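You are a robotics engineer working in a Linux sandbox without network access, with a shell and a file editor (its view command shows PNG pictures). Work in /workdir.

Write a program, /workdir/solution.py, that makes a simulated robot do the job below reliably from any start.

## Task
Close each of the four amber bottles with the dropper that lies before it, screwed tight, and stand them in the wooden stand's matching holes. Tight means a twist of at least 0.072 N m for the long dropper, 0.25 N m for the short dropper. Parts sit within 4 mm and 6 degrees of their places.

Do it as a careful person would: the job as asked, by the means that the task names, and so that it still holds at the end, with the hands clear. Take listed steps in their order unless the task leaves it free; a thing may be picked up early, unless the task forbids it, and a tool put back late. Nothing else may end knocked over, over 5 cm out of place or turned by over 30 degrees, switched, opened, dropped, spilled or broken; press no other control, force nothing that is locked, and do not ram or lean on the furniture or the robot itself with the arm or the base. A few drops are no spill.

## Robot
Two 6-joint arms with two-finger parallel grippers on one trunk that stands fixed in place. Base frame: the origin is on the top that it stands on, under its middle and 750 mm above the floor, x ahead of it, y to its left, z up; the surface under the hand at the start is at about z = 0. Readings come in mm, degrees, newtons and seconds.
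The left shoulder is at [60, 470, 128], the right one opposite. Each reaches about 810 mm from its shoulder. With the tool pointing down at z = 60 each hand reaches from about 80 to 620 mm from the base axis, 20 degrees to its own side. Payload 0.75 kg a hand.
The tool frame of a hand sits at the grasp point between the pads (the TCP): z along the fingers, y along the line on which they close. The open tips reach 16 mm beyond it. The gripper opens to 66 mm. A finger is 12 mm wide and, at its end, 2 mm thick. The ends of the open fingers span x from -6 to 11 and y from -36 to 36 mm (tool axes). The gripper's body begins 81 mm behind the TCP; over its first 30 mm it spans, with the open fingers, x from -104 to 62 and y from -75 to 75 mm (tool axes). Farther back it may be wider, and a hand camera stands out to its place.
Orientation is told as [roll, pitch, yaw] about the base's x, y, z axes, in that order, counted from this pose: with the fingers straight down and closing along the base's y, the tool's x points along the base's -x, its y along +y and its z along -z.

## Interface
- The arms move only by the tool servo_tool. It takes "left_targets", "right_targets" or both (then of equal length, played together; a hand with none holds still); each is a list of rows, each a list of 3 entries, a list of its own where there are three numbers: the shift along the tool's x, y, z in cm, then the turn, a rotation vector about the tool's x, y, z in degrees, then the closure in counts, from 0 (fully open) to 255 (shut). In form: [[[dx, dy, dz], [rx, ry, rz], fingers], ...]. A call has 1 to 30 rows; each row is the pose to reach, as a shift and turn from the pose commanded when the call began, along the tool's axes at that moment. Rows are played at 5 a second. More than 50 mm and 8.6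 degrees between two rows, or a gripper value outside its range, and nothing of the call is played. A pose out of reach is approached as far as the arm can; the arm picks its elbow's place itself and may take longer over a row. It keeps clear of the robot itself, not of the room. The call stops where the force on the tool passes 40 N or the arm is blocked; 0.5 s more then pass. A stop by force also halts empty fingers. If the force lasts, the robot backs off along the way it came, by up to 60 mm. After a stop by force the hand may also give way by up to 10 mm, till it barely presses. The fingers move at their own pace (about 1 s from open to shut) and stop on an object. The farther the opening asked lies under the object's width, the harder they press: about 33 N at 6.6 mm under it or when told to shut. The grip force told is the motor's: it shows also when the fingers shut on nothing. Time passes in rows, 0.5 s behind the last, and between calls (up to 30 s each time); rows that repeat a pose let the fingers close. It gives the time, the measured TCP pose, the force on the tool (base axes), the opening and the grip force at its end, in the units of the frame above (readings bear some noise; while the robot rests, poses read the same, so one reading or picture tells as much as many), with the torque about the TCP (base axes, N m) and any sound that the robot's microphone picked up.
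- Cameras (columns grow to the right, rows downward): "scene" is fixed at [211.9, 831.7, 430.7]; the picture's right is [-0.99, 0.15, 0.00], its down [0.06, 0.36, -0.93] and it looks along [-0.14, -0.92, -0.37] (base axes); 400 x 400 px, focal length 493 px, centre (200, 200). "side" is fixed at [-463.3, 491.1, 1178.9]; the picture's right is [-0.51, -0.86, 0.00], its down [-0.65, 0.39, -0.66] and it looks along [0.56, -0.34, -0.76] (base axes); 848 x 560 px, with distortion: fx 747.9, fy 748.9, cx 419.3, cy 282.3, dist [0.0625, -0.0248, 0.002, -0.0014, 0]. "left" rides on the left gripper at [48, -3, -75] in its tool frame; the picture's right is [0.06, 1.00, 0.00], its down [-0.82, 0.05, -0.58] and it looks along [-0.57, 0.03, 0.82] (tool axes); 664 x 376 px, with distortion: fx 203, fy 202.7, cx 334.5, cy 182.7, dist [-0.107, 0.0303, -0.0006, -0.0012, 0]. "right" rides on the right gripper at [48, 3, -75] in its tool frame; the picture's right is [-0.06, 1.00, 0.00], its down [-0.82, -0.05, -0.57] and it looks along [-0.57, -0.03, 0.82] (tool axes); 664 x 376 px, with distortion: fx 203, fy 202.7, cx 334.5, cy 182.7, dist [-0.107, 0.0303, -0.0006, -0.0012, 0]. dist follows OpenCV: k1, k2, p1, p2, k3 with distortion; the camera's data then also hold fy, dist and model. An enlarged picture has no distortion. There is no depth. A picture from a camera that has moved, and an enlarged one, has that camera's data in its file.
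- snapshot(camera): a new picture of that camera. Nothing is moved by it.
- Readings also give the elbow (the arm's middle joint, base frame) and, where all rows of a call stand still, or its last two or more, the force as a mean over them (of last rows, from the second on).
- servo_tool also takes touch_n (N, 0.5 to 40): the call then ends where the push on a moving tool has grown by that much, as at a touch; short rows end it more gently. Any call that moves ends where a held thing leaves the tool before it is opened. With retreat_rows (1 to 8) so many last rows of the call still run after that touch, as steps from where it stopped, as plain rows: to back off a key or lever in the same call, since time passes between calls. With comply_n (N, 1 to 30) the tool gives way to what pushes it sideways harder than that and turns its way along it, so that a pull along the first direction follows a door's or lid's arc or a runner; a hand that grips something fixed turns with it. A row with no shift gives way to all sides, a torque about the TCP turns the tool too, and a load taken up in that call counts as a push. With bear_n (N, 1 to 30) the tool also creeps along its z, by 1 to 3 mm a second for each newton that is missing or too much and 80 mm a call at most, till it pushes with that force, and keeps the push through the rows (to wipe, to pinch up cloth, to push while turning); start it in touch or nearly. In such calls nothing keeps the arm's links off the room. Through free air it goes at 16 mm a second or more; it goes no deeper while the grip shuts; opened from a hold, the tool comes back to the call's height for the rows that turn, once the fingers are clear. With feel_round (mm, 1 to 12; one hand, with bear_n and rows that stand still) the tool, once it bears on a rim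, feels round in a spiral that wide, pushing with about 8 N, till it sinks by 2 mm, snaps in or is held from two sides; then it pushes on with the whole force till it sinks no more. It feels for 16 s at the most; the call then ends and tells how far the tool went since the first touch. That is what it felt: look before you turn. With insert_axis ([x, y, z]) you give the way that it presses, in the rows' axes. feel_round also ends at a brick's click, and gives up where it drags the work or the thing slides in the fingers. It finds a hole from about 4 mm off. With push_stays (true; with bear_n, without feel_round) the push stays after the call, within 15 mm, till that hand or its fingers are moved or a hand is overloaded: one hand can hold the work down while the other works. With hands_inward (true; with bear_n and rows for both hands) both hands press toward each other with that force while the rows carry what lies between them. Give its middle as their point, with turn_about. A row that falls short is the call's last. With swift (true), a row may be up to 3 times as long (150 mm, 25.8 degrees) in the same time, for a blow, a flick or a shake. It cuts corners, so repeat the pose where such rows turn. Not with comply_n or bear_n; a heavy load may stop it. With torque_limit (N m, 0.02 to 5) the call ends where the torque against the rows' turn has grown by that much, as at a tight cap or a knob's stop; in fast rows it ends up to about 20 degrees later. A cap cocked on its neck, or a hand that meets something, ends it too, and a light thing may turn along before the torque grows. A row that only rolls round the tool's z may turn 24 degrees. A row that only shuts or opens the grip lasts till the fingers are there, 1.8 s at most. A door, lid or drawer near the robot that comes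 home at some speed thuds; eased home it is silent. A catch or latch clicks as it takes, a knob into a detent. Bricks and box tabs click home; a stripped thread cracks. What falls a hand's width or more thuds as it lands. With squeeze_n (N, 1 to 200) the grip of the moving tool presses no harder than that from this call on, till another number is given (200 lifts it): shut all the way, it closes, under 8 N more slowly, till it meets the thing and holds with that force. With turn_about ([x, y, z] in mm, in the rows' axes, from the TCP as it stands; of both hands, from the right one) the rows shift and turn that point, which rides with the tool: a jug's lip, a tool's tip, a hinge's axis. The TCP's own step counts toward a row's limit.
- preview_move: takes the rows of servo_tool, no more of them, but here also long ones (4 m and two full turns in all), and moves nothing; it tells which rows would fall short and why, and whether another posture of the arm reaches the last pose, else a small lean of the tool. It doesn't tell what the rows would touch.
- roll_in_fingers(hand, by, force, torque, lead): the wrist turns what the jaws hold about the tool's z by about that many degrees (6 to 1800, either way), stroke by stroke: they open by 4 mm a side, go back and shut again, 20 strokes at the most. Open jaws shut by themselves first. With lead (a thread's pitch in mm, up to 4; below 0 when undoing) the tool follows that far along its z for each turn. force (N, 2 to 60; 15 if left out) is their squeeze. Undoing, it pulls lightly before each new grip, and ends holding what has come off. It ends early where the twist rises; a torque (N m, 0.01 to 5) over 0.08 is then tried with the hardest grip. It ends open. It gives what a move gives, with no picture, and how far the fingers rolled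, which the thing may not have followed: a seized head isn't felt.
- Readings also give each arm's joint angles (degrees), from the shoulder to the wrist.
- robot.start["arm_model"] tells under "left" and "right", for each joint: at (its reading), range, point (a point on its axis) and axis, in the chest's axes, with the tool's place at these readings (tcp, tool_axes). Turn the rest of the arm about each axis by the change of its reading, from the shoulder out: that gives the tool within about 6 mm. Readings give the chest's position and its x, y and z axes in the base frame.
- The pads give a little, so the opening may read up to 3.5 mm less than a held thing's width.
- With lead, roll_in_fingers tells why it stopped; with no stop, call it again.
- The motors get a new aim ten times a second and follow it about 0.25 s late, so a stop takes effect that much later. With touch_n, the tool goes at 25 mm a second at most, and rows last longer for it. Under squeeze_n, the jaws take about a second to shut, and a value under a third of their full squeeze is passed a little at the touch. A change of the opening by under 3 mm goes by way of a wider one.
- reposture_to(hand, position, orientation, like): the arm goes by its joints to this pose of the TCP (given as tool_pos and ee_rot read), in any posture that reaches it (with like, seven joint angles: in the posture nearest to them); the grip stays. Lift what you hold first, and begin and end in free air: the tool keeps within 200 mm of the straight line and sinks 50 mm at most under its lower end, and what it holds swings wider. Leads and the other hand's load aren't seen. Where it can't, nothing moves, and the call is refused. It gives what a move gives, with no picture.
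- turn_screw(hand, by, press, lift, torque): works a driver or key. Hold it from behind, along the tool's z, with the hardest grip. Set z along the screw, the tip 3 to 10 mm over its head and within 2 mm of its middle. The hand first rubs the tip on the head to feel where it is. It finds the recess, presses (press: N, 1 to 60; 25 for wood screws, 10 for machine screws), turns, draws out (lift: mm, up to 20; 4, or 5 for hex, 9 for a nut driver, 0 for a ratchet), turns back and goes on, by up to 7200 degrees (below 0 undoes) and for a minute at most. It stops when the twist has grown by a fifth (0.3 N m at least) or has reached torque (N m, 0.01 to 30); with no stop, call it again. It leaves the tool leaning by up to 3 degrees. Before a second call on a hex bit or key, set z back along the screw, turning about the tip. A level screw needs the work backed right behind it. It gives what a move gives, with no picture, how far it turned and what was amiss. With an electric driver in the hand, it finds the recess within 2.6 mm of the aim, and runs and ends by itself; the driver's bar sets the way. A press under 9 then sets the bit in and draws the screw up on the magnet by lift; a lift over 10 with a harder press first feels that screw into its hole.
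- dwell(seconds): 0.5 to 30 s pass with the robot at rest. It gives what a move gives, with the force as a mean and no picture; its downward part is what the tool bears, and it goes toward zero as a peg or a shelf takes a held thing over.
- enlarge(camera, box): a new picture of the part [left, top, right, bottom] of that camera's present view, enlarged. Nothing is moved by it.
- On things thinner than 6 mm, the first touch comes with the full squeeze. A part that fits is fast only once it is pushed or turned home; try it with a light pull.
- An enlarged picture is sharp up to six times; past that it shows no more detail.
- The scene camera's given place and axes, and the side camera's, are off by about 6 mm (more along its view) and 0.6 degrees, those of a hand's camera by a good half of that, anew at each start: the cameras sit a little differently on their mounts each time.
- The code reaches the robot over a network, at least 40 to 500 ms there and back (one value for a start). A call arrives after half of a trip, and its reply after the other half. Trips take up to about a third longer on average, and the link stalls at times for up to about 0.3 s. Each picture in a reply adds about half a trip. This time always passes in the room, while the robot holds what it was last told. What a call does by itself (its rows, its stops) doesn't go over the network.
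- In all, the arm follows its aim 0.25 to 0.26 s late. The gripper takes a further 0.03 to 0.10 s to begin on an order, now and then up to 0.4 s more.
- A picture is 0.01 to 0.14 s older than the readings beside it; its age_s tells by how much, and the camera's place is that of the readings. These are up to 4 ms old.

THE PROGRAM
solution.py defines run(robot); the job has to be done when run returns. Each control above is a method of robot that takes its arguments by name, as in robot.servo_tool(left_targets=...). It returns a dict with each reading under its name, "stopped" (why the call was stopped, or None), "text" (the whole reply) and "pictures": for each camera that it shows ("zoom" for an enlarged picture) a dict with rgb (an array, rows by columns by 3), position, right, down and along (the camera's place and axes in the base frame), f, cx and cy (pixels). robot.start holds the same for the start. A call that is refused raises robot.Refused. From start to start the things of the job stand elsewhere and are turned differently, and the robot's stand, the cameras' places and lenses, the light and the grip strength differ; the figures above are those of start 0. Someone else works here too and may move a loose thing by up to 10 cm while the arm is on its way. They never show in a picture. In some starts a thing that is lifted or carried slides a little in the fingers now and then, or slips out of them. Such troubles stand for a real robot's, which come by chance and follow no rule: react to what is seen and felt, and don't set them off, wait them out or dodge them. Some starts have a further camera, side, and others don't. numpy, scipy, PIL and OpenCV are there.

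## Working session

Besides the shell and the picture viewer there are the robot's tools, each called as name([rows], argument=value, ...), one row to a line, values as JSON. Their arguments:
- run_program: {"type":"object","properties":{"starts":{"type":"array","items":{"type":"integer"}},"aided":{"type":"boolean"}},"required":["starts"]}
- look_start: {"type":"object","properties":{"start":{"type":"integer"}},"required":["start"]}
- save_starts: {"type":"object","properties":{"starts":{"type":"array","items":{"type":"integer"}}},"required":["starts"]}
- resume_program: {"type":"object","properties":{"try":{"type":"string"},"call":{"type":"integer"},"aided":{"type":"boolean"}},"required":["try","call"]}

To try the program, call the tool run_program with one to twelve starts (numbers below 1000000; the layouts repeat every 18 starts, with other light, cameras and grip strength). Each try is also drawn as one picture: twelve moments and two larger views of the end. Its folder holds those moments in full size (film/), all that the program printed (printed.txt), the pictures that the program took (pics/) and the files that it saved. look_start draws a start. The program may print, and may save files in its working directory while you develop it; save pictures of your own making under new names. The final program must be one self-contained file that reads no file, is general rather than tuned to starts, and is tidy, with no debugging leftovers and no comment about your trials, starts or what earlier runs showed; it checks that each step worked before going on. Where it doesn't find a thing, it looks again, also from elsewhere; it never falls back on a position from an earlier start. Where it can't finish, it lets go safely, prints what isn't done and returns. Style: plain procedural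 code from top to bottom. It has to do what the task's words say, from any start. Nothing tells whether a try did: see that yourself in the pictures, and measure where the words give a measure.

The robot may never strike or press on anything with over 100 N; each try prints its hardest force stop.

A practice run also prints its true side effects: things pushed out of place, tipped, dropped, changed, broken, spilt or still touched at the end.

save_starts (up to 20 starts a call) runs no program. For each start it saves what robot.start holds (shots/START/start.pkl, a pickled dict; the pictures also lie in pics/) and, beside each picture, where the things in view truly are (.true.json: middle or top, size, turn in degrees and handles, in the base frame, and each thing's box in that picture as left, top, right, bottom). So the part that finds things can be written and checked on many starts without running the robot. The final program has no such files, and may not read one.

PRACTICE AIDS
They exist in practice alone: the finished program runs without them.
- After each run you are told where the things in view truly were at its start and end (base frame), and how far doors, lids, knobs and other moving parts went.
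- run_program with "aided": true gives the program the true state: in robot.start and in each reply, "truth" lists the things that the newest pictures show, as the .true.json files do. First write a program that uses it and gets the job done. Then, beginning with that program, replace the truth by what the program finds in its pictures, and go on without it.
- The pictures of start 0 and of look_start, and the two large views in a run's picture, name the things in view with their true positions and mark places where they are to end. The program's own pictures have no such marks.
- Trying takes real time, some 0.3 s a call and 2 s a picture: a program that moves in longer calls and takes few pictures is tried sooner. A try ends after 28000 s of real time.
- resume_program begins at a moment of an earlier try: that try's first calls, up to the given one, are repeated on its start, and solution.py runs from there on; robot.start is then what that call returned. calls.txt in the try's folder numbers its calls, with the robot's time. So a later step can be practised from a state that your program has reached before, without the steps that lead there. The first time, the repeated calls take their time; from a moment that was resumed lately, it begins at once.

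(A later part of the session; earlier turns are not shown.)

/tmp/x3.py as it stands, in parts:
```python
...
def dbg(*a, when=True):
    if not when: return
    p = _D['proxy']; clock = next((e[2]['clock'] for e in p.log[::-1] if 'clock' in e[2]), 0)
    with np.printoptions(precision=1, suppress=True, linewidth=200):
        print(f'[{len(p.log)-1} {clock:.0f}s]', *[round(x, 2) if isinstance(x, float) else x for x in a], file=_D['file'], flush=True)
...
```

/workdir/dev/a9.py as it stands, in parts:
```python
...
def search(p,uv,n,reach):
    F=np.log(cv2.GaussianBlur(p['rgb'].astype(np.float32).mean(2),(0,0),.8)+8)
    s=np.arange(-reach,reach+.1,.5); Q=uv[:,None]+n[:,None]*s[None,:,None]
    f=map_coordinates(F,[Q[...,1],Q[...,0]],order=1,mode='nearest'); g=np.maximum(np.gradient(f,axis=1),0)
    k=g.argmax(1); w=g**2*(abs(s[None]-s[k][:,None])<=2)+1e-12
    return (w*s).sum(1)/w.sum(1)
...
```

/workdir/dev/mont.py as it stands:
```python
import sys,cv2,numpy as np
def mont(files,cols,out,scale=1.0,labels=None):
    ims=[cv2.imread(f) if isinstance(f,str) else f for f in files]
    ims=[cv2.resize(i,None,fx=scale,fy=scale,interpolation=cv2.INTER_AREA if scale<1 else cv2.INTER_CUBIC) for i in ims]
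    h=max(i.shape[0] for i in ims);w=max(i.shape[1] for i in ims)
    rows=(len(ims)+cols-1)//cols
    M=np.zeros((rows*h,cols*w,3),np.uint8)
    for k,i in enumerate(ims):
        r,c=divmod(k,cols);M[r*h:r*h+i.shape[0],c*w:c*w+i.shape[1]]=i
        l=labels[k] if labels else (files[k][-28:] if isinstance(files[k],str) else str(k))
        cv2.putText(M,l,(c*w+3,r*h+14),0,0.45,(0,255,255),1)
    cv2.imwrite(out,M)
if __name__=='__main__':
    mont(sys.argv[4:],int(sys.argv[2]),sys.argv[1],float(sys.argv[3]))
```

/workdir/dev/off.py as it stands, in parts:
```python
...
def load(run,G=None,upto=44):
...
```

```bash
cd /workdir && sed -n 1,36p runs/015_start125/dbg.txt | cut -c1-200; python3 - <<'E'
import pickle,numpy as np
log=pickle.load(open('runs/015_start125/log.pkl','rb'))
for n in range(40,88):
    name,kw,r=log[n]
    print(n,name,r.get('clock'),r.get('left_tool_pos'),r.get('left_ee_rot'),r.get('left_contact_force'),[t['centre'] for t in r.get('truth') or [] if t['name']=='perfume cap'],len(kw.get('left_targets',[])))
E
```

```text
[23 41s] fingers [-3.7  3.4  2.4 -0.2 -0.1 -0.2] 0.92
[44 78s] fingers [-2.  -1.9 -5.1 -0.1  0.1  0.2] 0.89
[47 102s] slimmish 0.0
[47 102s] inspect left large [417.9 424.9  54.9] [420.5 426.3  56.1] 0.79 <large err [-0.5  1.3  0.1] tilt 0.4/0>
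[50 104s] stem 18.427376 19.29336
[50 104s] inspect left cap [260.1 383.1   8.8] [262.1 383.1   9.1] 0.86 <long  err [ 0.4  0.7 -1.1] tilt 86.9/85 az -24.3/-22.0>
[52 108s] slimmish 0.4
[52 108s] inspect left small [205.9 221.   26.7] [206.4 220.2  29.7] 0.84 <slim  err [-0.6  0.2  0.7] tilt 0.6/0>
[55 110s] stem 0.80159104 24.422743
[55 110s] inspect left cap [294.3 209.6   7.5] [294.9 211.7  12.3] 0.96 <short err [-2.2  1.7  2. ] tilt 88.8/90 az -42.0/-42.0>
[58 113s] stem 2.1268017 85.2883
[58 113s] inspect left cap [144.8  52.6   7.1] [146.4  52.7   8.4] 0.99 <short err [-1.9 -0.5 -1.5] tilt 90.7/90 az 8.1/8.0>
[61 116s] stem 0.8532524 25.713715
[61 116s] inspect left cap [249.6  44.9   7.6] [250.2  46.6  11.5] 0.96 <short err [-2.6  1.6  1.2] tilt 88.7/90 az -44.5/-44.0>
[64 123s] slimmish -0.28
[64 123s] inspect right small [308.5 -40.1  25.7] [309.3 -40.2  28.5] 0.66 <squat err [-1.7  0.8  0.2] tilt 0.1/0>
[66 126s] slimmish -0.34
[66 126s] inspect right small [ 84.5 -44.5  24.9] [ 86.3 -44.8  28.3] 0.75 <squat err [-1.7  1.2  0. ] tilt 0.2/0>
[70 133s] stand [ 348.9 -361.1   -0.2] 89.97 643
[70 133s] ===== 0 large
[73 139s] pick left large 0 10 16.5
[76 141s] sight large 0.74 [ 0.7  0.  -0.1] <large err [ 0.3  1.3 -0.1] tilt 0.5/0>
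[80 148s] at grasp [-0.2 -0.   0.7] <large err [ 0.3  1.3 -0.1] tilt 0.5/0>
[81 149s] gripped left 16.2
[87 165s] side 0.55 [-4.5  0.1 -0.8] <large err [-2.2  0.7 -0.3] tilt 1.4/2>
[89 167s] side 0.61 [-4.1  0.2  1.3] <large err [-2.   0.6  1.9] tilt 1.2/2>
[92 172s] gripped right 38.4
[98 183s] pick left cap 0 0 18.0
[101 186s] sight cap 0.88 [1.1 0.3 0.9] <long  err [ 1.4  1.  -1.5] tilt 84.1/85 az -24.2/-22.0>
[107 195s] at grasp [ 0.4 -0.5 -1.5] <long  err [ 1.4  1.  -1.5] tilt 84.1/85 az -24.2/-22.0>
[108 196s] gripped left 20.3
[111 200s] slide right large -1.5 38.4 <large err [-1.8  1.2  2.2] tilt 0.6/1>
[111 200s] held right 0.71 [-0.9  1.2  2.1] [0.5 0.8 0. ] <large err [-1.8  1.2  2.2] tilt 0.6/1> <large err [-2.5  1.1  4.3] tilt 1.5/1>
[115 211s] slide left cap 0.5 20.3 <long  err [-4.2  0.4 -3.4] tilt 0.5/0>
[119 218s]  stem right 0.39 0.52 [-2.6 -1.7] [-0.   1.   1.3]
[120 218s]  stem left 0.54 1.0 [-1.  -1.1] [ 0.   0.8 -7.8]
40 enlarge None None None None [[463.0, 184.0, 159.0]] 0
41 enlarge None None None None [[463.0, 184.0, 159.0]] 0
42 servo_tool 73.3 [248.5, 401.9, 262.4] [-0.5, -0.8, -19.7] [1.3, -0.2, -0.2] [[463.0, 184.0, 159.0]] 0
43 enlarge None None None None [[463.0, 184.0, 159.0]] 0
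44 servo_tool 78.5 [248.5, 401.9, 262.5] [-0.5, -0.9, -19.7] [0.2, -0.6, 0.0] [[463.0, 184.0, 159.0]] 0
45 servo_tool 100.2 [248.3, 401.9, 262.8] [-0.4, -1.0, -19.7] [0.4, -0.6, 0.2] [[463.0, 184.0, 159.0]] 0
46 servo_tool 102.1 [362.6, 425.9, 202.8] [-3.7, -19.2, -3.9] [0.1, -0.7, 3.1] [[463.0, 184.0, 159.0]] 6
47 enlarge None None None None [[463.0, 184.0, 159.0]] 0
48 servo_tool 104.5 [256.1, 380.4, 213.7] [-3.0, -1.1, -21.8] [1.0, 0.1, -1.1] [[463.0, 184.0, 159.0]] 6
49 enlarge None None None None [[463.0, 184.0, 159.0]] 0
50 enlarge None None None None [[463.0, 184.0, 159.0]] 0
51 servo_tool 107.7 [186.3, 243.1, 205.2] [-3.2, -9.9, -56.9] [-1.6, 1.9, 0.6] [[463.0, 184.0, 159.0]] 7
52 enlarge None None None None [[463.0, 184.0, 159.0]] 0
53 servo_tool 109.8 [240.4, 262.8, 214.5] [-3.6, -20.7, -45.4] [3.1, -3.6, 3.3] [[463.0, 184.0, 159.0]] 5
54 enlarge None None None None [[463.0, 184.0, 159.0]] 0
55 enlarge None None None None [[463.0, 184.0, 159.0]] 0
56 servo_tool 113.2 [126.8, 123.3, 210.2] [-3.0, -20.1, -75.2] [-0.4, 5.9, -2.2] [[463.0, 184.0, 159.0]] 8
57 enlarge None None None None [[463.0, 184.0, 159.0]] 0
58 enlarge None None None None [[463.0, 184.0, 159.0]] 0
59 servo_tool 115.8 [219.0, 110.3, 212.6] [-3.9, -20.7, -62.9] [-2.9, 6.0, -3.7] [[463.0, 184.0, 159.0]] 5
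60 enlarge None None None None [[463.0, 184.0, 159.0]] 0
61 enlarge None None None None [[463.0, 184.0, 159.0]] 0
62 servo_tool 119.9 [245.3, 395.5, 260.4] [-3.9, -0.7, -18.4] [4.5, -1.8, 1.8] [[463.0, 184.0, 159.0]] 12
63 servo_tool 123.4 [244.9, 395.7, 260.2] [-3.9, -0.7, -18.4] [4.0, -1.9, 1.5] [[463.0, 184.0, 159.0]] 0
64 enlarge None None None None [[463.0, 184.0, 159.0]] 0
65 servo_tool 126.3 [244.8, 395.6, 260.0] [-3.9, -0.6, -18.4] [2.6, -1.3, 1.8] [[463.0, 184.0, 159.0]] 0
66 enlarge None None None None [[463.0, 184.0, 159.0]] 0
67 servo_tool 130.7 [244.5, 395.8, 259.9] [-3.9, -0.6, -18.4] [2.3, -0.3, 0.0] [[463.0, 184.0, 159.0]] 0
68 servo_tool 132.6 [244.4, 395.9, 259.9] [-3.9, -0.6, -18.4] [2.2, -0.8, 1.6] [[463.0, 184.0, 159.0]] 0
69 enlarge None None None None [[463.0, 184.0, 159.0]] 0
70 enlarge None None None None [[463.0, 184.0, 159.0]] 0
71 servo_tool 136.0 [244.0, 395.9, 259.9] [-3.9, -0.6, -18.4] [2.0, -0.1, 0.3] [[463.0, 184.0, 159.0]] 0
72 servo_tool 138.6 [423.8, 420.1, 198.9] [-3.7, -9.6, -4.4] [-6.7, 0.4, -1.6] [[463.0, 184.0, 159.0]] 8
73 preview_move None None None None [[463.0, 184.0, 159.0]] 10
74 servo_tool 139.8 [424.1, 420.1, 199.1] [-3.7, -9.7, -4.4] [-5.2, 0.8, -2.4] [[463.0, 184.0, 159.0]] 2
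75 servo_tool 141.3 [405.9, 424.0, 162.6] [-3.4, -11.0, -3.8] [7.4, -1.2, 1.1] [[463.0, 184.0, 159.0]] 4
76 enlarge None None None None [[463.0, 184.0, 159.0]] 0
77 servo_tool 143.2 [405.7, 424.3, 162.3] [-3.3, -11.0, -3.5] [5.9, 0.4, 0.8] [[463.0, 184.0, 159.0]] 2
78 servo_tool 144.7 [418.8, 424.7, 140.5] [-3.1, -10.5, -4.2] [-4.6, 0.6, -0.4] [[463.0, 184.0, 159.0]] 3
79 servo_tool 146.3 [419.4, 424.7, 115.8] [-3.2, -10.6, -3.1] [0.8, 0.6, 3.3] [[463.0, 184.0, 159.0]] 5
80 servo_tool 147.6 [420.7, 424.7, 116.0] [-3.1, -10.7, -3.4] [-7.3, 0.1, -2.3] [[463.0, 184.0, 159.0]] 3
81 servo_tool 149.1 [420.9, 424.7, 116.1] [-3.1, -10.7, -3.5] [-3.3, 0.0, 0.3] [[463.0, 184.0, 159.0]] 2
82 servo_tool 151.1 [419.6, 424.5, 199.1] [-3.2, -10.2, -4.2] [0.8, 0.2, -5.3] [[463.0, 184.0, 159.0]] 7
83 servo_tool 156.7 [419.9, 424.6, 200.6] [-3.2, -10.5, -4.2] [2.0, 0.1, -3.1] [[463.0, 184.0, 159.0]] 0
84 servo_tool 157.8 [419.9, 424.7, 200.9] [-3.2, -10.5, -4.2] [2.1, 0.3, -4.6] [[463.0, 184.0, 159.0]] 0
85 servo_tool 161.7 [247.4, 50.6, 199.7] [-0.9, -8.4, 1.5] [-4.0, 9.3, -5.2] [[447.0, 125.0, 159.0]] 16
86 servo_tool 164.8 [247.7, 50.4, 200.0] [-0.9, -8.5, 1.5] [-2.8, 7.5, -4.6] [[447.0, 125.0, 159.0]] 0
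87 enlarge None None None None [[447.0, 125.0, 159.0]] 0
```

View /workdir/runs/015_start125/film.png

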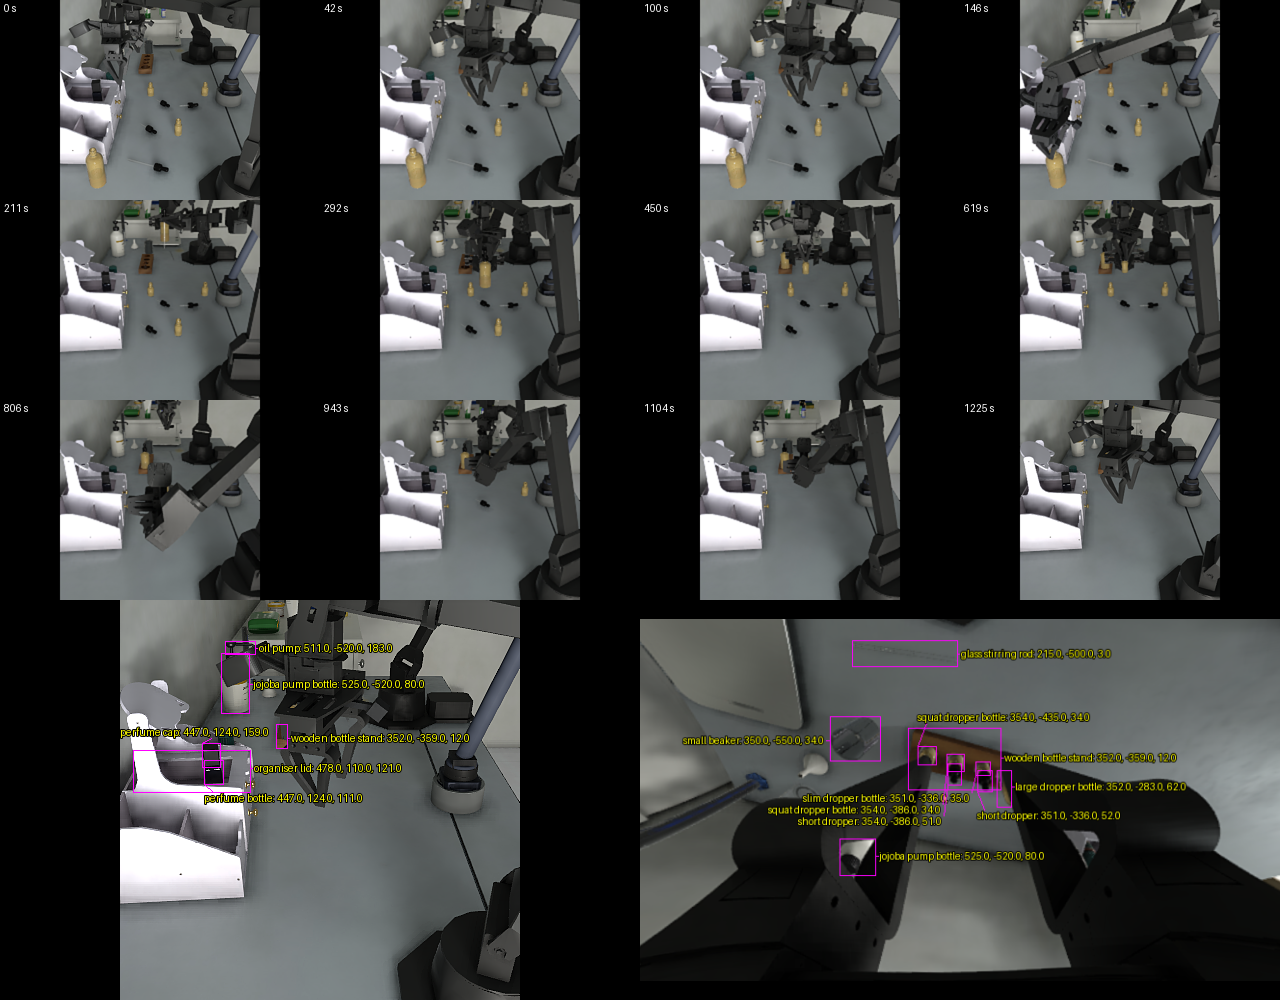

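```bash
cd /workdir && python3 - <<'E'
import pickle,numpy as np
log=pickle.load(open('runs/015_start125/log.pkl','rb'))
seen={}
for n,(name,kw,r) in enumerate(log[:80]):
    for t in r.get('truth') or []:
        seen.setdefault(t['name'],t)
for k,t in seen.items():
    if 'dropper' not in k: print(k,t.get('centre'),t.get('size'),t.get('yaw'))
E
grep -n -B8 -A10 'TROUBLE some' runs/015_start125/dbg.txt | cut -c1-200; python3 dev/show.py 015_start125 464,473,477 3 0.6
```

```text
perfume cap [463.0, 184.0, 159.0] [27.0, 26.0, 30.0] -82.0
deodorant cap [459.0, 8.0, 100.0] [42.0, 31.0, 43.0] -94.0
perfume bottle [463.0, 184.0, 111.0] [38.0, 29.0, 84.0] -82.0
roll-on deodorant [459.0, 8.0, 57.0] [46.0, 34.0, 100.0] -94.0
organiser lid [493.0, 168.0, 121.0] None None
swivel mirror [546.0, 169.0, 239.0] None None
organiser top drawer [496.0, 169.0, 80.0] None None
make-up organiser [505.0, 168.0, 129.0] [384.0, 185.0, 258.0] -90.0
wooden bottle stand [350.0, -360.0, 12.0] [214.0, 64.0, 24.0] -90.0
glass stirring rod [215.0, -500.0, 3.0] [150.0, 6.0, 6.0] -82.0
small beaker [350.0, -550.0, 34.0] [54.0, 51.0, 68.0] -60.0
oil pump [511.0, -520.0, 183.0] None None
jojoba pump bottle [525.0, -520.0, 80.0] [72.0, 72.0, 159.0] -90.0
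small funnel [447.0, -653.0, 25.0] [54.0, 46.0, 50.0] -50.0
organiser bottom drawer [495.0, 169.0, 23.0] None None
87-[250 427s] sight slim 0.8 [ 0.4 -0.2 -0.5] <slim  err [-0.3  0.2  0.2] tilt 0.4/0>
88-[254 433s] at grasp [-0.3 -0.3  0.6] <slim  err [-0.3  0.2  0.2] tilt 0.4/0>
89-[255 435s] gripped left 15.8
90-[261 450s] side 0.67 [-1.5  0.3  3.6] <slim  err [-2.4  1.5  2.9] tilt 0.4/0>
91-[263 452s] side 0.7 [-1.6  0.4  4.2] <slim  err [-2.4  1.5  2.6] tilt 0.5/0>
92-[266 457s] gripped right 19.6
93-[272 467s] pick left cap 0 0 18.0
94-[275 469s] sight cap 0.9 [ 2.2 -1.8 -4.2] <short err [ 0.  -0.1 -2.2] tilt 89.8/90 az -41.7/-42.0>
95:[279 475s] TROUBLE something is in the way of the fingers at the short dropper
96-[288 486s] stem 1.0971813 24.59216
97-[288 486s] inspect left cap [295.3 210.    8. ] [294.8 211.6  12.2] 0.96 <short err [-2.2  1.6  1.9] tilt 88.8/90 az -42.0/-42.0>
98-[291 490s] pick left cap 0 10 16.5
99-[294 493s] sight cap 0.92 [ 1.8 -1.  -1.9] <short err [-0.4  0.6 -0. ] tilt 89.3/90 az -41.9/-42.0>
100-[297 498s] at grasp [0.  0.1 0.5] <short err [-0.4  0.6 -0. ] tilt 89.3/90 az -41.9/-42.0>
101-[298 499s] gripped left 20.2
102-[301 502s] slide right slim 0.0 19.6 <slim  err [-1.6  2.5  4.6] tilt 0.2/1>
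103-[301 502s] held right 0.75 [-0.1  0.5 -0. ] [0.1 0.5 0. ] <slim  err [-1.6  2.5  4.6] tilt 0.2/1> <slim  err [-2.1  2.7  4.6] tilt 0.5/1>
104-[305 513s] slide left cap 0.0 20.2 <short err [-4.4  0.3 -2.9] tilt 0.3/1>
105-[309 520s]  stem right 0.51 0.79 [-3.4 -2.9] [ 0.   0.6 -2.3]
```

View /workdir/pics/m1.png

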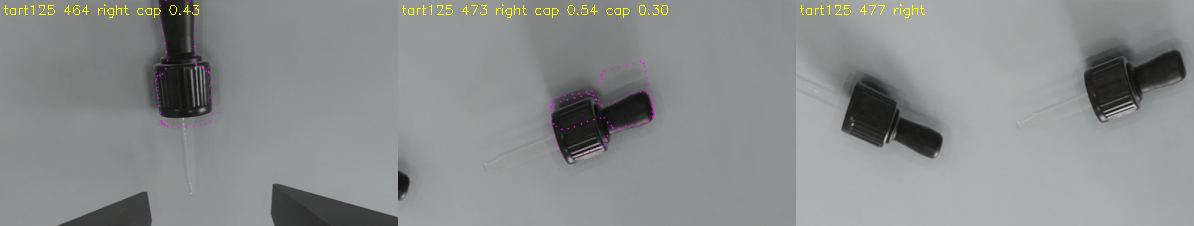

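```bash
cd /workdir && grep -h '] inspect .* cap' runs/01[245]*/dbg.txt | sed -E 's/.*\] ([0-9.]+) <.*err (\[[^]]*\]).*/\1 \2/' | sort -n | head -12; echo; grep -h '] inspect .* \(small\|large\)' runs/01[245]*/dbg.txt | sed -E 's/.*\] ([0-9.]+) <.*err (\[[^]]*\]).*/\1 \2/' | sort -n | head -24; echo; grep -h '] sight cap' runs/01[245]*/dbg.txt | sort -k5 -n | head -8 | cut -c1-120;  python3 - <<'E'
import pickle,numpy as np
log=pickle.load(open('runs/015_start125/log.pkl','rb'))
for n in range(274,282):
    name,kw,r=log[n]
    print(n,name,r.get('clock'),r.get('left_tool_pos'),r.get('left_ee_rot'),r.get('left_contact_force'),np.round(kw.get('left_targets',[[[0]]])[-1][0],2))
E
```

```text
0.13 [236.6 156.7   1. ]
0.54 [-1.1 -1.  -1. ]
0.58 [-1.1 -1.2 -0.8]
0.7 [-5.   0.2 -1.1]
0.71 [-4.2  0.1 -1.2]
0.75 [-3.4  0.4  1.4]
0.76 [-3.6  0.9  1.3]
0.78 [ 2.5 -1.2 -0.8]
0.78 [ 3.9  1.  -0.9]
0.78 [-3.  -2.6  0.6]
0.82 [-0.4  1.1 -0.8]
0.82 [-3.1  1.4  1.5]

0.0 [ 209.8 -180.9   17. ]
0.0 [ 210.  -181.7   17. ]
0.0 [ 210.5 -183.3   17. ]
0.0 [ 211.2 -182.1   17. ]
0.0 [199.6 113.4   0. ]
0.0 [199.9 113.5   0. ]
0.0 [200.1 113.7   0. ]
0.0 [201.  113.5   0. ]
0.06 [ 2.073e+02  1.446e+02 -2.000e-01]
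0.06 [ 2.078e+02  1.433e+02 -1.000e-01]
0.07 [ 2.081e+02  1.452e+02 -1.000e-01]
0.07 [ 2.111e+02  1.457e+02 -2.000e-01]
0.15 [ -5.8 -19.9  15.7]
0.15 [-2.7 14.  16.8]
0.15 [-3.4 13.8 16.8]
0.16 [-3.  13.6 16.8]
0.17 [-2.5 14.1 16.7]
0.18 [ -4.7 -16.2  16.4]
0.18 [-3.1 14.1 16.7]
0.19 [-3.3 13.8 16.7]
0.19 [-3.4 14.  16.8]
0.2 [ -4.7 -15.6  16.4]
0.21 [ -4.9 -16.2  16.5]
0.22 [-3.2 14.2 16.7]

[102 182s] sight cap 0.0 [-0.1  0.   1.3] <long  err [ 30.6 -61.1   0.1] tilt 85.0/85 az -0.8/1.0>
[611 1019s] sight cap 0.0 [ 0.  -0.   0.9] <short err [-22.6  72.1   0.3] tilt 90.0/90 az -20.1/-20.0>
[464 764s] sight cap 0.43 [-19.8  -8.9   2. ] <short err [3.3 0.5 0.5] tilt 90.1/90 az 8.4/8.0>
[102 179s] sight cap 0.79 [ 1.2 -0.9  0.8] <long  err [ 3.8 -0.2 -0.1] tilt 84.9/85 az -46.6/-45.0>
[102 182s] sight cap 0.79 [ 2.6  0.7 -0.2] <long  err [ 3.1  2.1 -0.1] tilt 85.1/85 az 9.8/13.0>
[105 194s] sight cap 0.82 [ 1.5 -0.6  1. ] <long  err [ 4.2 -0.1  0.4] tilt 85.1/85 az -46.6/-45.0>
[250 418s] sight cap 0.82 [ 2.9 -0.3  0.4] <short err [ 3.4 -2.   1.1] tilt 88.8/90 az -13.7/-14.0>
[102 187s] sight cap 0.83 [2.1 1.1 0.5] <long  err [ 5.4  1.4 -1. ] tilt 84.9/85 az 11.4/14.0>
274 servo_tool 469.4 [299.3, 204.0, 79.5] [-2.7, -0.2, -38.5] [1.0, -0.2, 3.1] [0.1  0.17 3.07]
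275 enlarge None None None None [0]
276 servo_tool 471.2 [301.7, 205.3, 44.2] [-2.8, -0.2, -38.3] [0.5, -1.0, 3.3] [-0.17  0.32  3.63]
277 servo_tool 472.5 [300.6, 202.9, 43.6] [-2.5, -0.5, -38.2] [-2.7, 3.7, 1.1] [-0.44 -0.27 -0.09]
278 servo_tool 474.2 [304.0, 200.8, 26.0] [-2.8, -1.4, -38.0] [-7.4, 4.6, 14.8] [0.34 0.38 2.66]
279 servo_tool 475.4 [304.8, 200.2, 25.0] [-2.5, -1.8, -37.8] [-7.5, 5.9, 20.4] [0.36 0.2  0.67]
280 servo_tool 477.1 [304.8, 200.0, 24.9] [-2.5, -1.9, -37.7] [-7.9, 6.4, 21.3] [0. 0. 0.]
281 servo_tool 478.2 [304.9, 200.0, 24.8] [-2.5, -1.9, -37.7] [-7.9, 6.7, 21.5] [0. 0. 0.]
```

```bash
cd /workdir && python3 - <<'E'
import re,glob,numpy as np
R=[]
for f in glob.glob('runs/01[245]*/dbg.txt'):
    for l in open(f):
        m=re.search(r'at grasp \[([^\]]*)\] <(\w+)',l)
        if m: R.append((m[2],*map(float,m[1].split()),f[5:-8]))
for cap in (0,1):
    v=np.array([r[1:4] for r in R if (r[0] in('long','short'))==cap]); print(cap,len(v),np.percentile(v,[0,2,10,50,90,98,100],axis=0).T.round(1))
print(sorted([r for r in R if r[3]<-2.2],key=lambda r:r[3]))
E
grep -h '] sight cap' runs/01[245]*/dbg.txt | sed -E 's/.*err \[([^]]*)\].*/\1/' | awk '{print $3}' | sort -n | awk '{a[NR]=$1} END{print a[1],a[3],a[int(NR*.1)],a[int(NR/2)],a[int(NR*.9)],a[NR-2],a[NR]}'; grep -h '] gripped' runs/01[245]*/dbg.txt | awk '{print int($5)}' | sort -n | uniq -c | tr '\n' ';'
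```

```text
0 245 [[-1.9 -1.5 -0.7  0.   0.6  1.2  1.9]
 [-1.3 -0.8 -0.6 -0.1  0.5  1.   1.6]
 [-4.3 -1.7 -0.8  0.1  1.2  2.5  4.2]]
1 145 [[-2.3 -0.9 -0.6  0.   0.6  1.1  1.9]
 [-1.2 -0.9 -0.5  0.   0.7  1.6  2.3]
 [-2.3 -1.2 -0.6  0.2  0.8  2.1  2.4]]
[('squat', -1.8, -0.7, -4.3, '015_start114'), ('slim', -1.9, 0.7, -3.0, '015_start113'), ('short', -0.9, 1.3, -2.3, '015_start109')]
-3.7 -3.3 -1.9 -0.5 1.4 2. 3.2
     74 15;     72 16;      1 18;     44 19;    369 20;      3 21;      3 22;     12 23;     36 24;     16 25;      6 26;      2 37;     26 38;      5 39;      3 40;
```

```bash
cd /workdir && python3 - <<'E'
import pickle,numpy as np
log=pickle.load(open('runs/015_start125/log.pkl','rb'))
for n in list(range(293,300))+list(range(101,109)):
    name,kw,r=log[n]
    print(n,name,r.get('clock'),r.get('left_tool_pos'),r.get('left_ee_rot'),r.get('left_contact_force'),np.round(kw.get('left_targets',[[[0]]])[-1][0],2))
print([t for t in log[279][2]['truth'] if 'short' in t['name']])
E
python3 dev/show.py 015_start125 275,294 2 0.9
```

```text
293 servo_tool 492.8 [298.4, 205.1, 80.2] [-3.3, -10.5, -38.1] [1.0, -0.4, 2.9] [1.16 0.   3.15]
294 enlarge None None None None [0]
295 servo_tool 494.6 [300.4, 206.7, 44.7] [-2.6, -10.1, -37.8] [0.9, 0.3, 3.4] [0.52 0.61 3.42]
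296 servo_tool 496.3 [301.2, 206.9, 22.6] [-2.5, -10.1, -37.8] [0.8, -0.2, 3.6] [0.36 0.14 2.24]
297 servo_tool 497.6 [301.3, 207.0, 21.1] [-2.6, -10.3, -37.4] [-0.1, -0.6, 3.2] [ 0.03 -0.01  0.1 ]
298 servo_tool 498.8 [301.6, 206.8, 21.0] [-2.6, -10.5, -37.4] [1.2, -1.4, 2.7] [0. 0. 0.]
299 servo_tool 500.9 [299.7, 207.2, 104.6] [-3.1, -10.0, -38.4] [1.6, -1.2, -4.5] [-1.96 -0.74 -9.28]
101 enlarge None None None None [0]
102 servo_tool 188.0 [270.7, 376.5, 41.9] [-2.3, -0.6, -20.2] [0.6, -0.6, 3.9] [-0.18  0.35  3.2 ]
103 servo_tool 189.3 [268.7, 376.5, 44.2] [-2.5, -0.9, -20.6] [5.6, -2.3, -2.4] [ 0.12 -0.14 -0.6 ]
104 servo_tool 190.9 [267.9, 378.6, 18.3] [-2.4, -0.4, -20.3] [-0.3, -0.9, 3.0] [0.15 0.25 2.75]
105 servo_tool 192.2 [270.2, 378.0, 21.8] [-2.1, -0.9, -20.1] [-0.7, 1.3, -4.2] [-0.76 -0.18 -0.83]
106 servo_tool 193.5 [268.5, 376.6, 18.5] [-2.2, -0.3, -20.4] [1.8, -0.6, 2.1] [ 0.73 -0.1   0.81]
107 servo_tool 194.7 [268.5, 377.1, 21.6] [-2.3, -0.9, -20.3] [3.1, -1.7, -3.1] [-0.17  0.14 -0.56]
108 servo_tool 196.2 [268.5, 377.7, 21.9] [-2.4, -1.0, -20.4] [5.4, -1.8, -0.2] [0. 0. 0.]
[{'name': 'short dropper', 'centre': [307.0, 201.0, 10.0], 'size': [21.0, 21.0, 76.0], 'yaw': -132.0, 'tilt': 90, 'foot_top_z': [-4.0, 25.0]}, {'name': 'short dropper', 'centre': [161.0, 55.0, 10.0], 'size': [21.0, 21.0, 75.0], 'yaw': -82.0, 'tilt': 90, 'foot_top_z': [-4.0, 25.0]}, {'name': 'short dropper', 'centre': [262.0, 36.0, 10.0], 'size': [21.0, 21.0, 75.0], 'yaw': -134.0, 'tilt': 90, 'foot_top_z': [-4.0, 25.0]}]
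```

View /workdir/pics/m1.png

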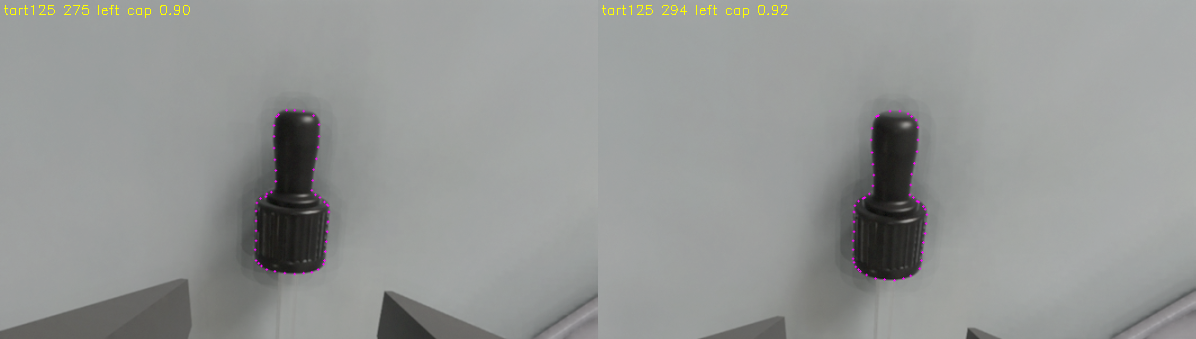

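```bash
cd /workdir && python3 - <<'E'
import re,glob,collections
R=collections.defaultdict(list)
for f in sorted(glob.glob('runs/01[245]*/dbg.txt')):
    cur=None
    for l in open(f):
        m=re.search(r'pick (\w+) cap (\S+) (\S+) (\S+)',l)
        if m: cur=[f[5:8]+'/'+f[14:-8],m[1][0],int(m[2]),float(m[4]),0,0]; R[int(m[3])].append(cur)
        if cur and '] touched' in l: cur[4]+=1
        if cur and '] line up' in l: cur[5]+=1
        if cur and 'TROUBLE' in l: cur.append('!')
        if '] released' in l: cur=None
for k,v in sorted(R.items()): print(k,len(v),'pecks',sum(c[4] for c in v)/len(v),'lineups',sum(c[5] for c in v)/len(v), v if k>10 else '')
E
cat > dev/layouts.py <<'E'
# collects the 18 layouts (true start places) from logs -> dev/layouts.pkl
import pickle,glob,numpy as np
L={}
for f in sorted(glob.glob('/workdir/runs/01[24]*/log.pkl')):
    k=int(f.split('start')[1].split('/')[0])%18
    if k in L: continue
    seen=[]
    for name,kw,r in pickle.load(open(f,'rb'))[:68]:
        for t in r.get('truth') or []:
            if all(t['name']!=s['name'] or np.linalg.norm(np.subtract(t['centre'],s['centre']))>8 for s in seen): seen.append(t)
    L[k]=seen; print(k,sum('dropper' in t['name'] for t in seen),[t['centre'] for t in seen if 'make-up' in t['name']])
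pickle.dump(L,open('/workdir/dev/layouts.pkl','wb'))
E
python3 dev/layouts.py
```

```text
0 114 pecks 1.7719298245614035 lineups 2.3596491228070176 
10 6 pecks 1.5 lineups 2.8333333333333335 
20 19 pecks 3.3157894736842106 lineups 3.0526315789473686 [['012/30', 'l', 0, 15.0, 3, 2], ['012/32', 'l', 0, 15.0, 19, 6, '!'], ['012/36', 'l', 0, 15.0, 5, 2], ['012/36', 'r', 0, 14.19, 3, 3], ['012/37', 'l', 0, 15.0, 3, 3], ['012/37', 'l', 0, 15.0, 3, 3], ['014/30', 'l', 0, 15.0, 1, 3], ['014/36', 'l', 0, 15.0, 3, 3], ['014/64', 'l', 0, 15.0, 1, 3], ['014/64', 'r', 0, 15.0, 1, 3], ['014/70', 'l', 0, -7.15, 1, 2], ['014/72', 'l', 0, 15.0, 5, 4, '!'], ['014/84', 'l', 0, 15.0, 1, 3], ['014/91', 'l', 0, 15.0, 1, 4], ['014/91', 'l', 0, 15.0, 1, 3], ['015/109', 'l', 0, 15.0, 3, 3], ['015/109', 'l', 0, 15.0, 1, 3], ['015/124', 'l', 0, -7.18, 3, 2], ['015/72', 'l', 0, 15.0, 5, 3]]
30 11 pecks 2.1818181818181817 lineups 2.5454545454545454 [['012/21', 'l', 14, 2.3, 3, 3], ['012/27', 'r', 0, 13.5, 1, 3], ['012/40', 'r', 0, 13.5, 3, 2], ['014/69', 'l', 0, 13.5, 0, 0, '!', '!', '!', '!', '!'], ['014/69', 'r', 0, 11.39, 3, 2], ['015/111', 'l', 14, 2.3, 3, 3], ['015/112', 'r', 0, 13.5, 1, 3], ['015/117', 'r', 0, 13.5, 4, 3], ['015/124', 'r', 0, 13.5, 1, 3], ['015/69', 'l', 0, 13.5, 2, 3], ['015/69', 'r', 0, 11.39, 3, 3]]
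3 8 [[554.0, 168.0, 129.0]]
6 8 [[454.0, 168.0, 129.0]]
9 8 [[504.0, 268.0, 129.0]]
11 8 []
12 8 [[504.0, 268.0, 129.0]]
14 8 [[505.0, 218.0, 129.0]]
17 8 [[505.0, 168.0, 129.0]]
0 8 [[504.0, 168.0, 129.0]]
1 8 []
4 8 [[505.0, 168.0, 129.0]]
7 8 [[555.0, 218.0, 129.0]]
13 8 [[555.0, 218.0, 129.0]]
2 8 [[505.0, 168.0, 129.0]]
5 8 [[505.0, 168.0, 129.0]]
8 8 [[454.0, 168.0, 129.0]]
10 8 [[554.0, 218.0, 129.0]]
15 8 []
16 8 []
```

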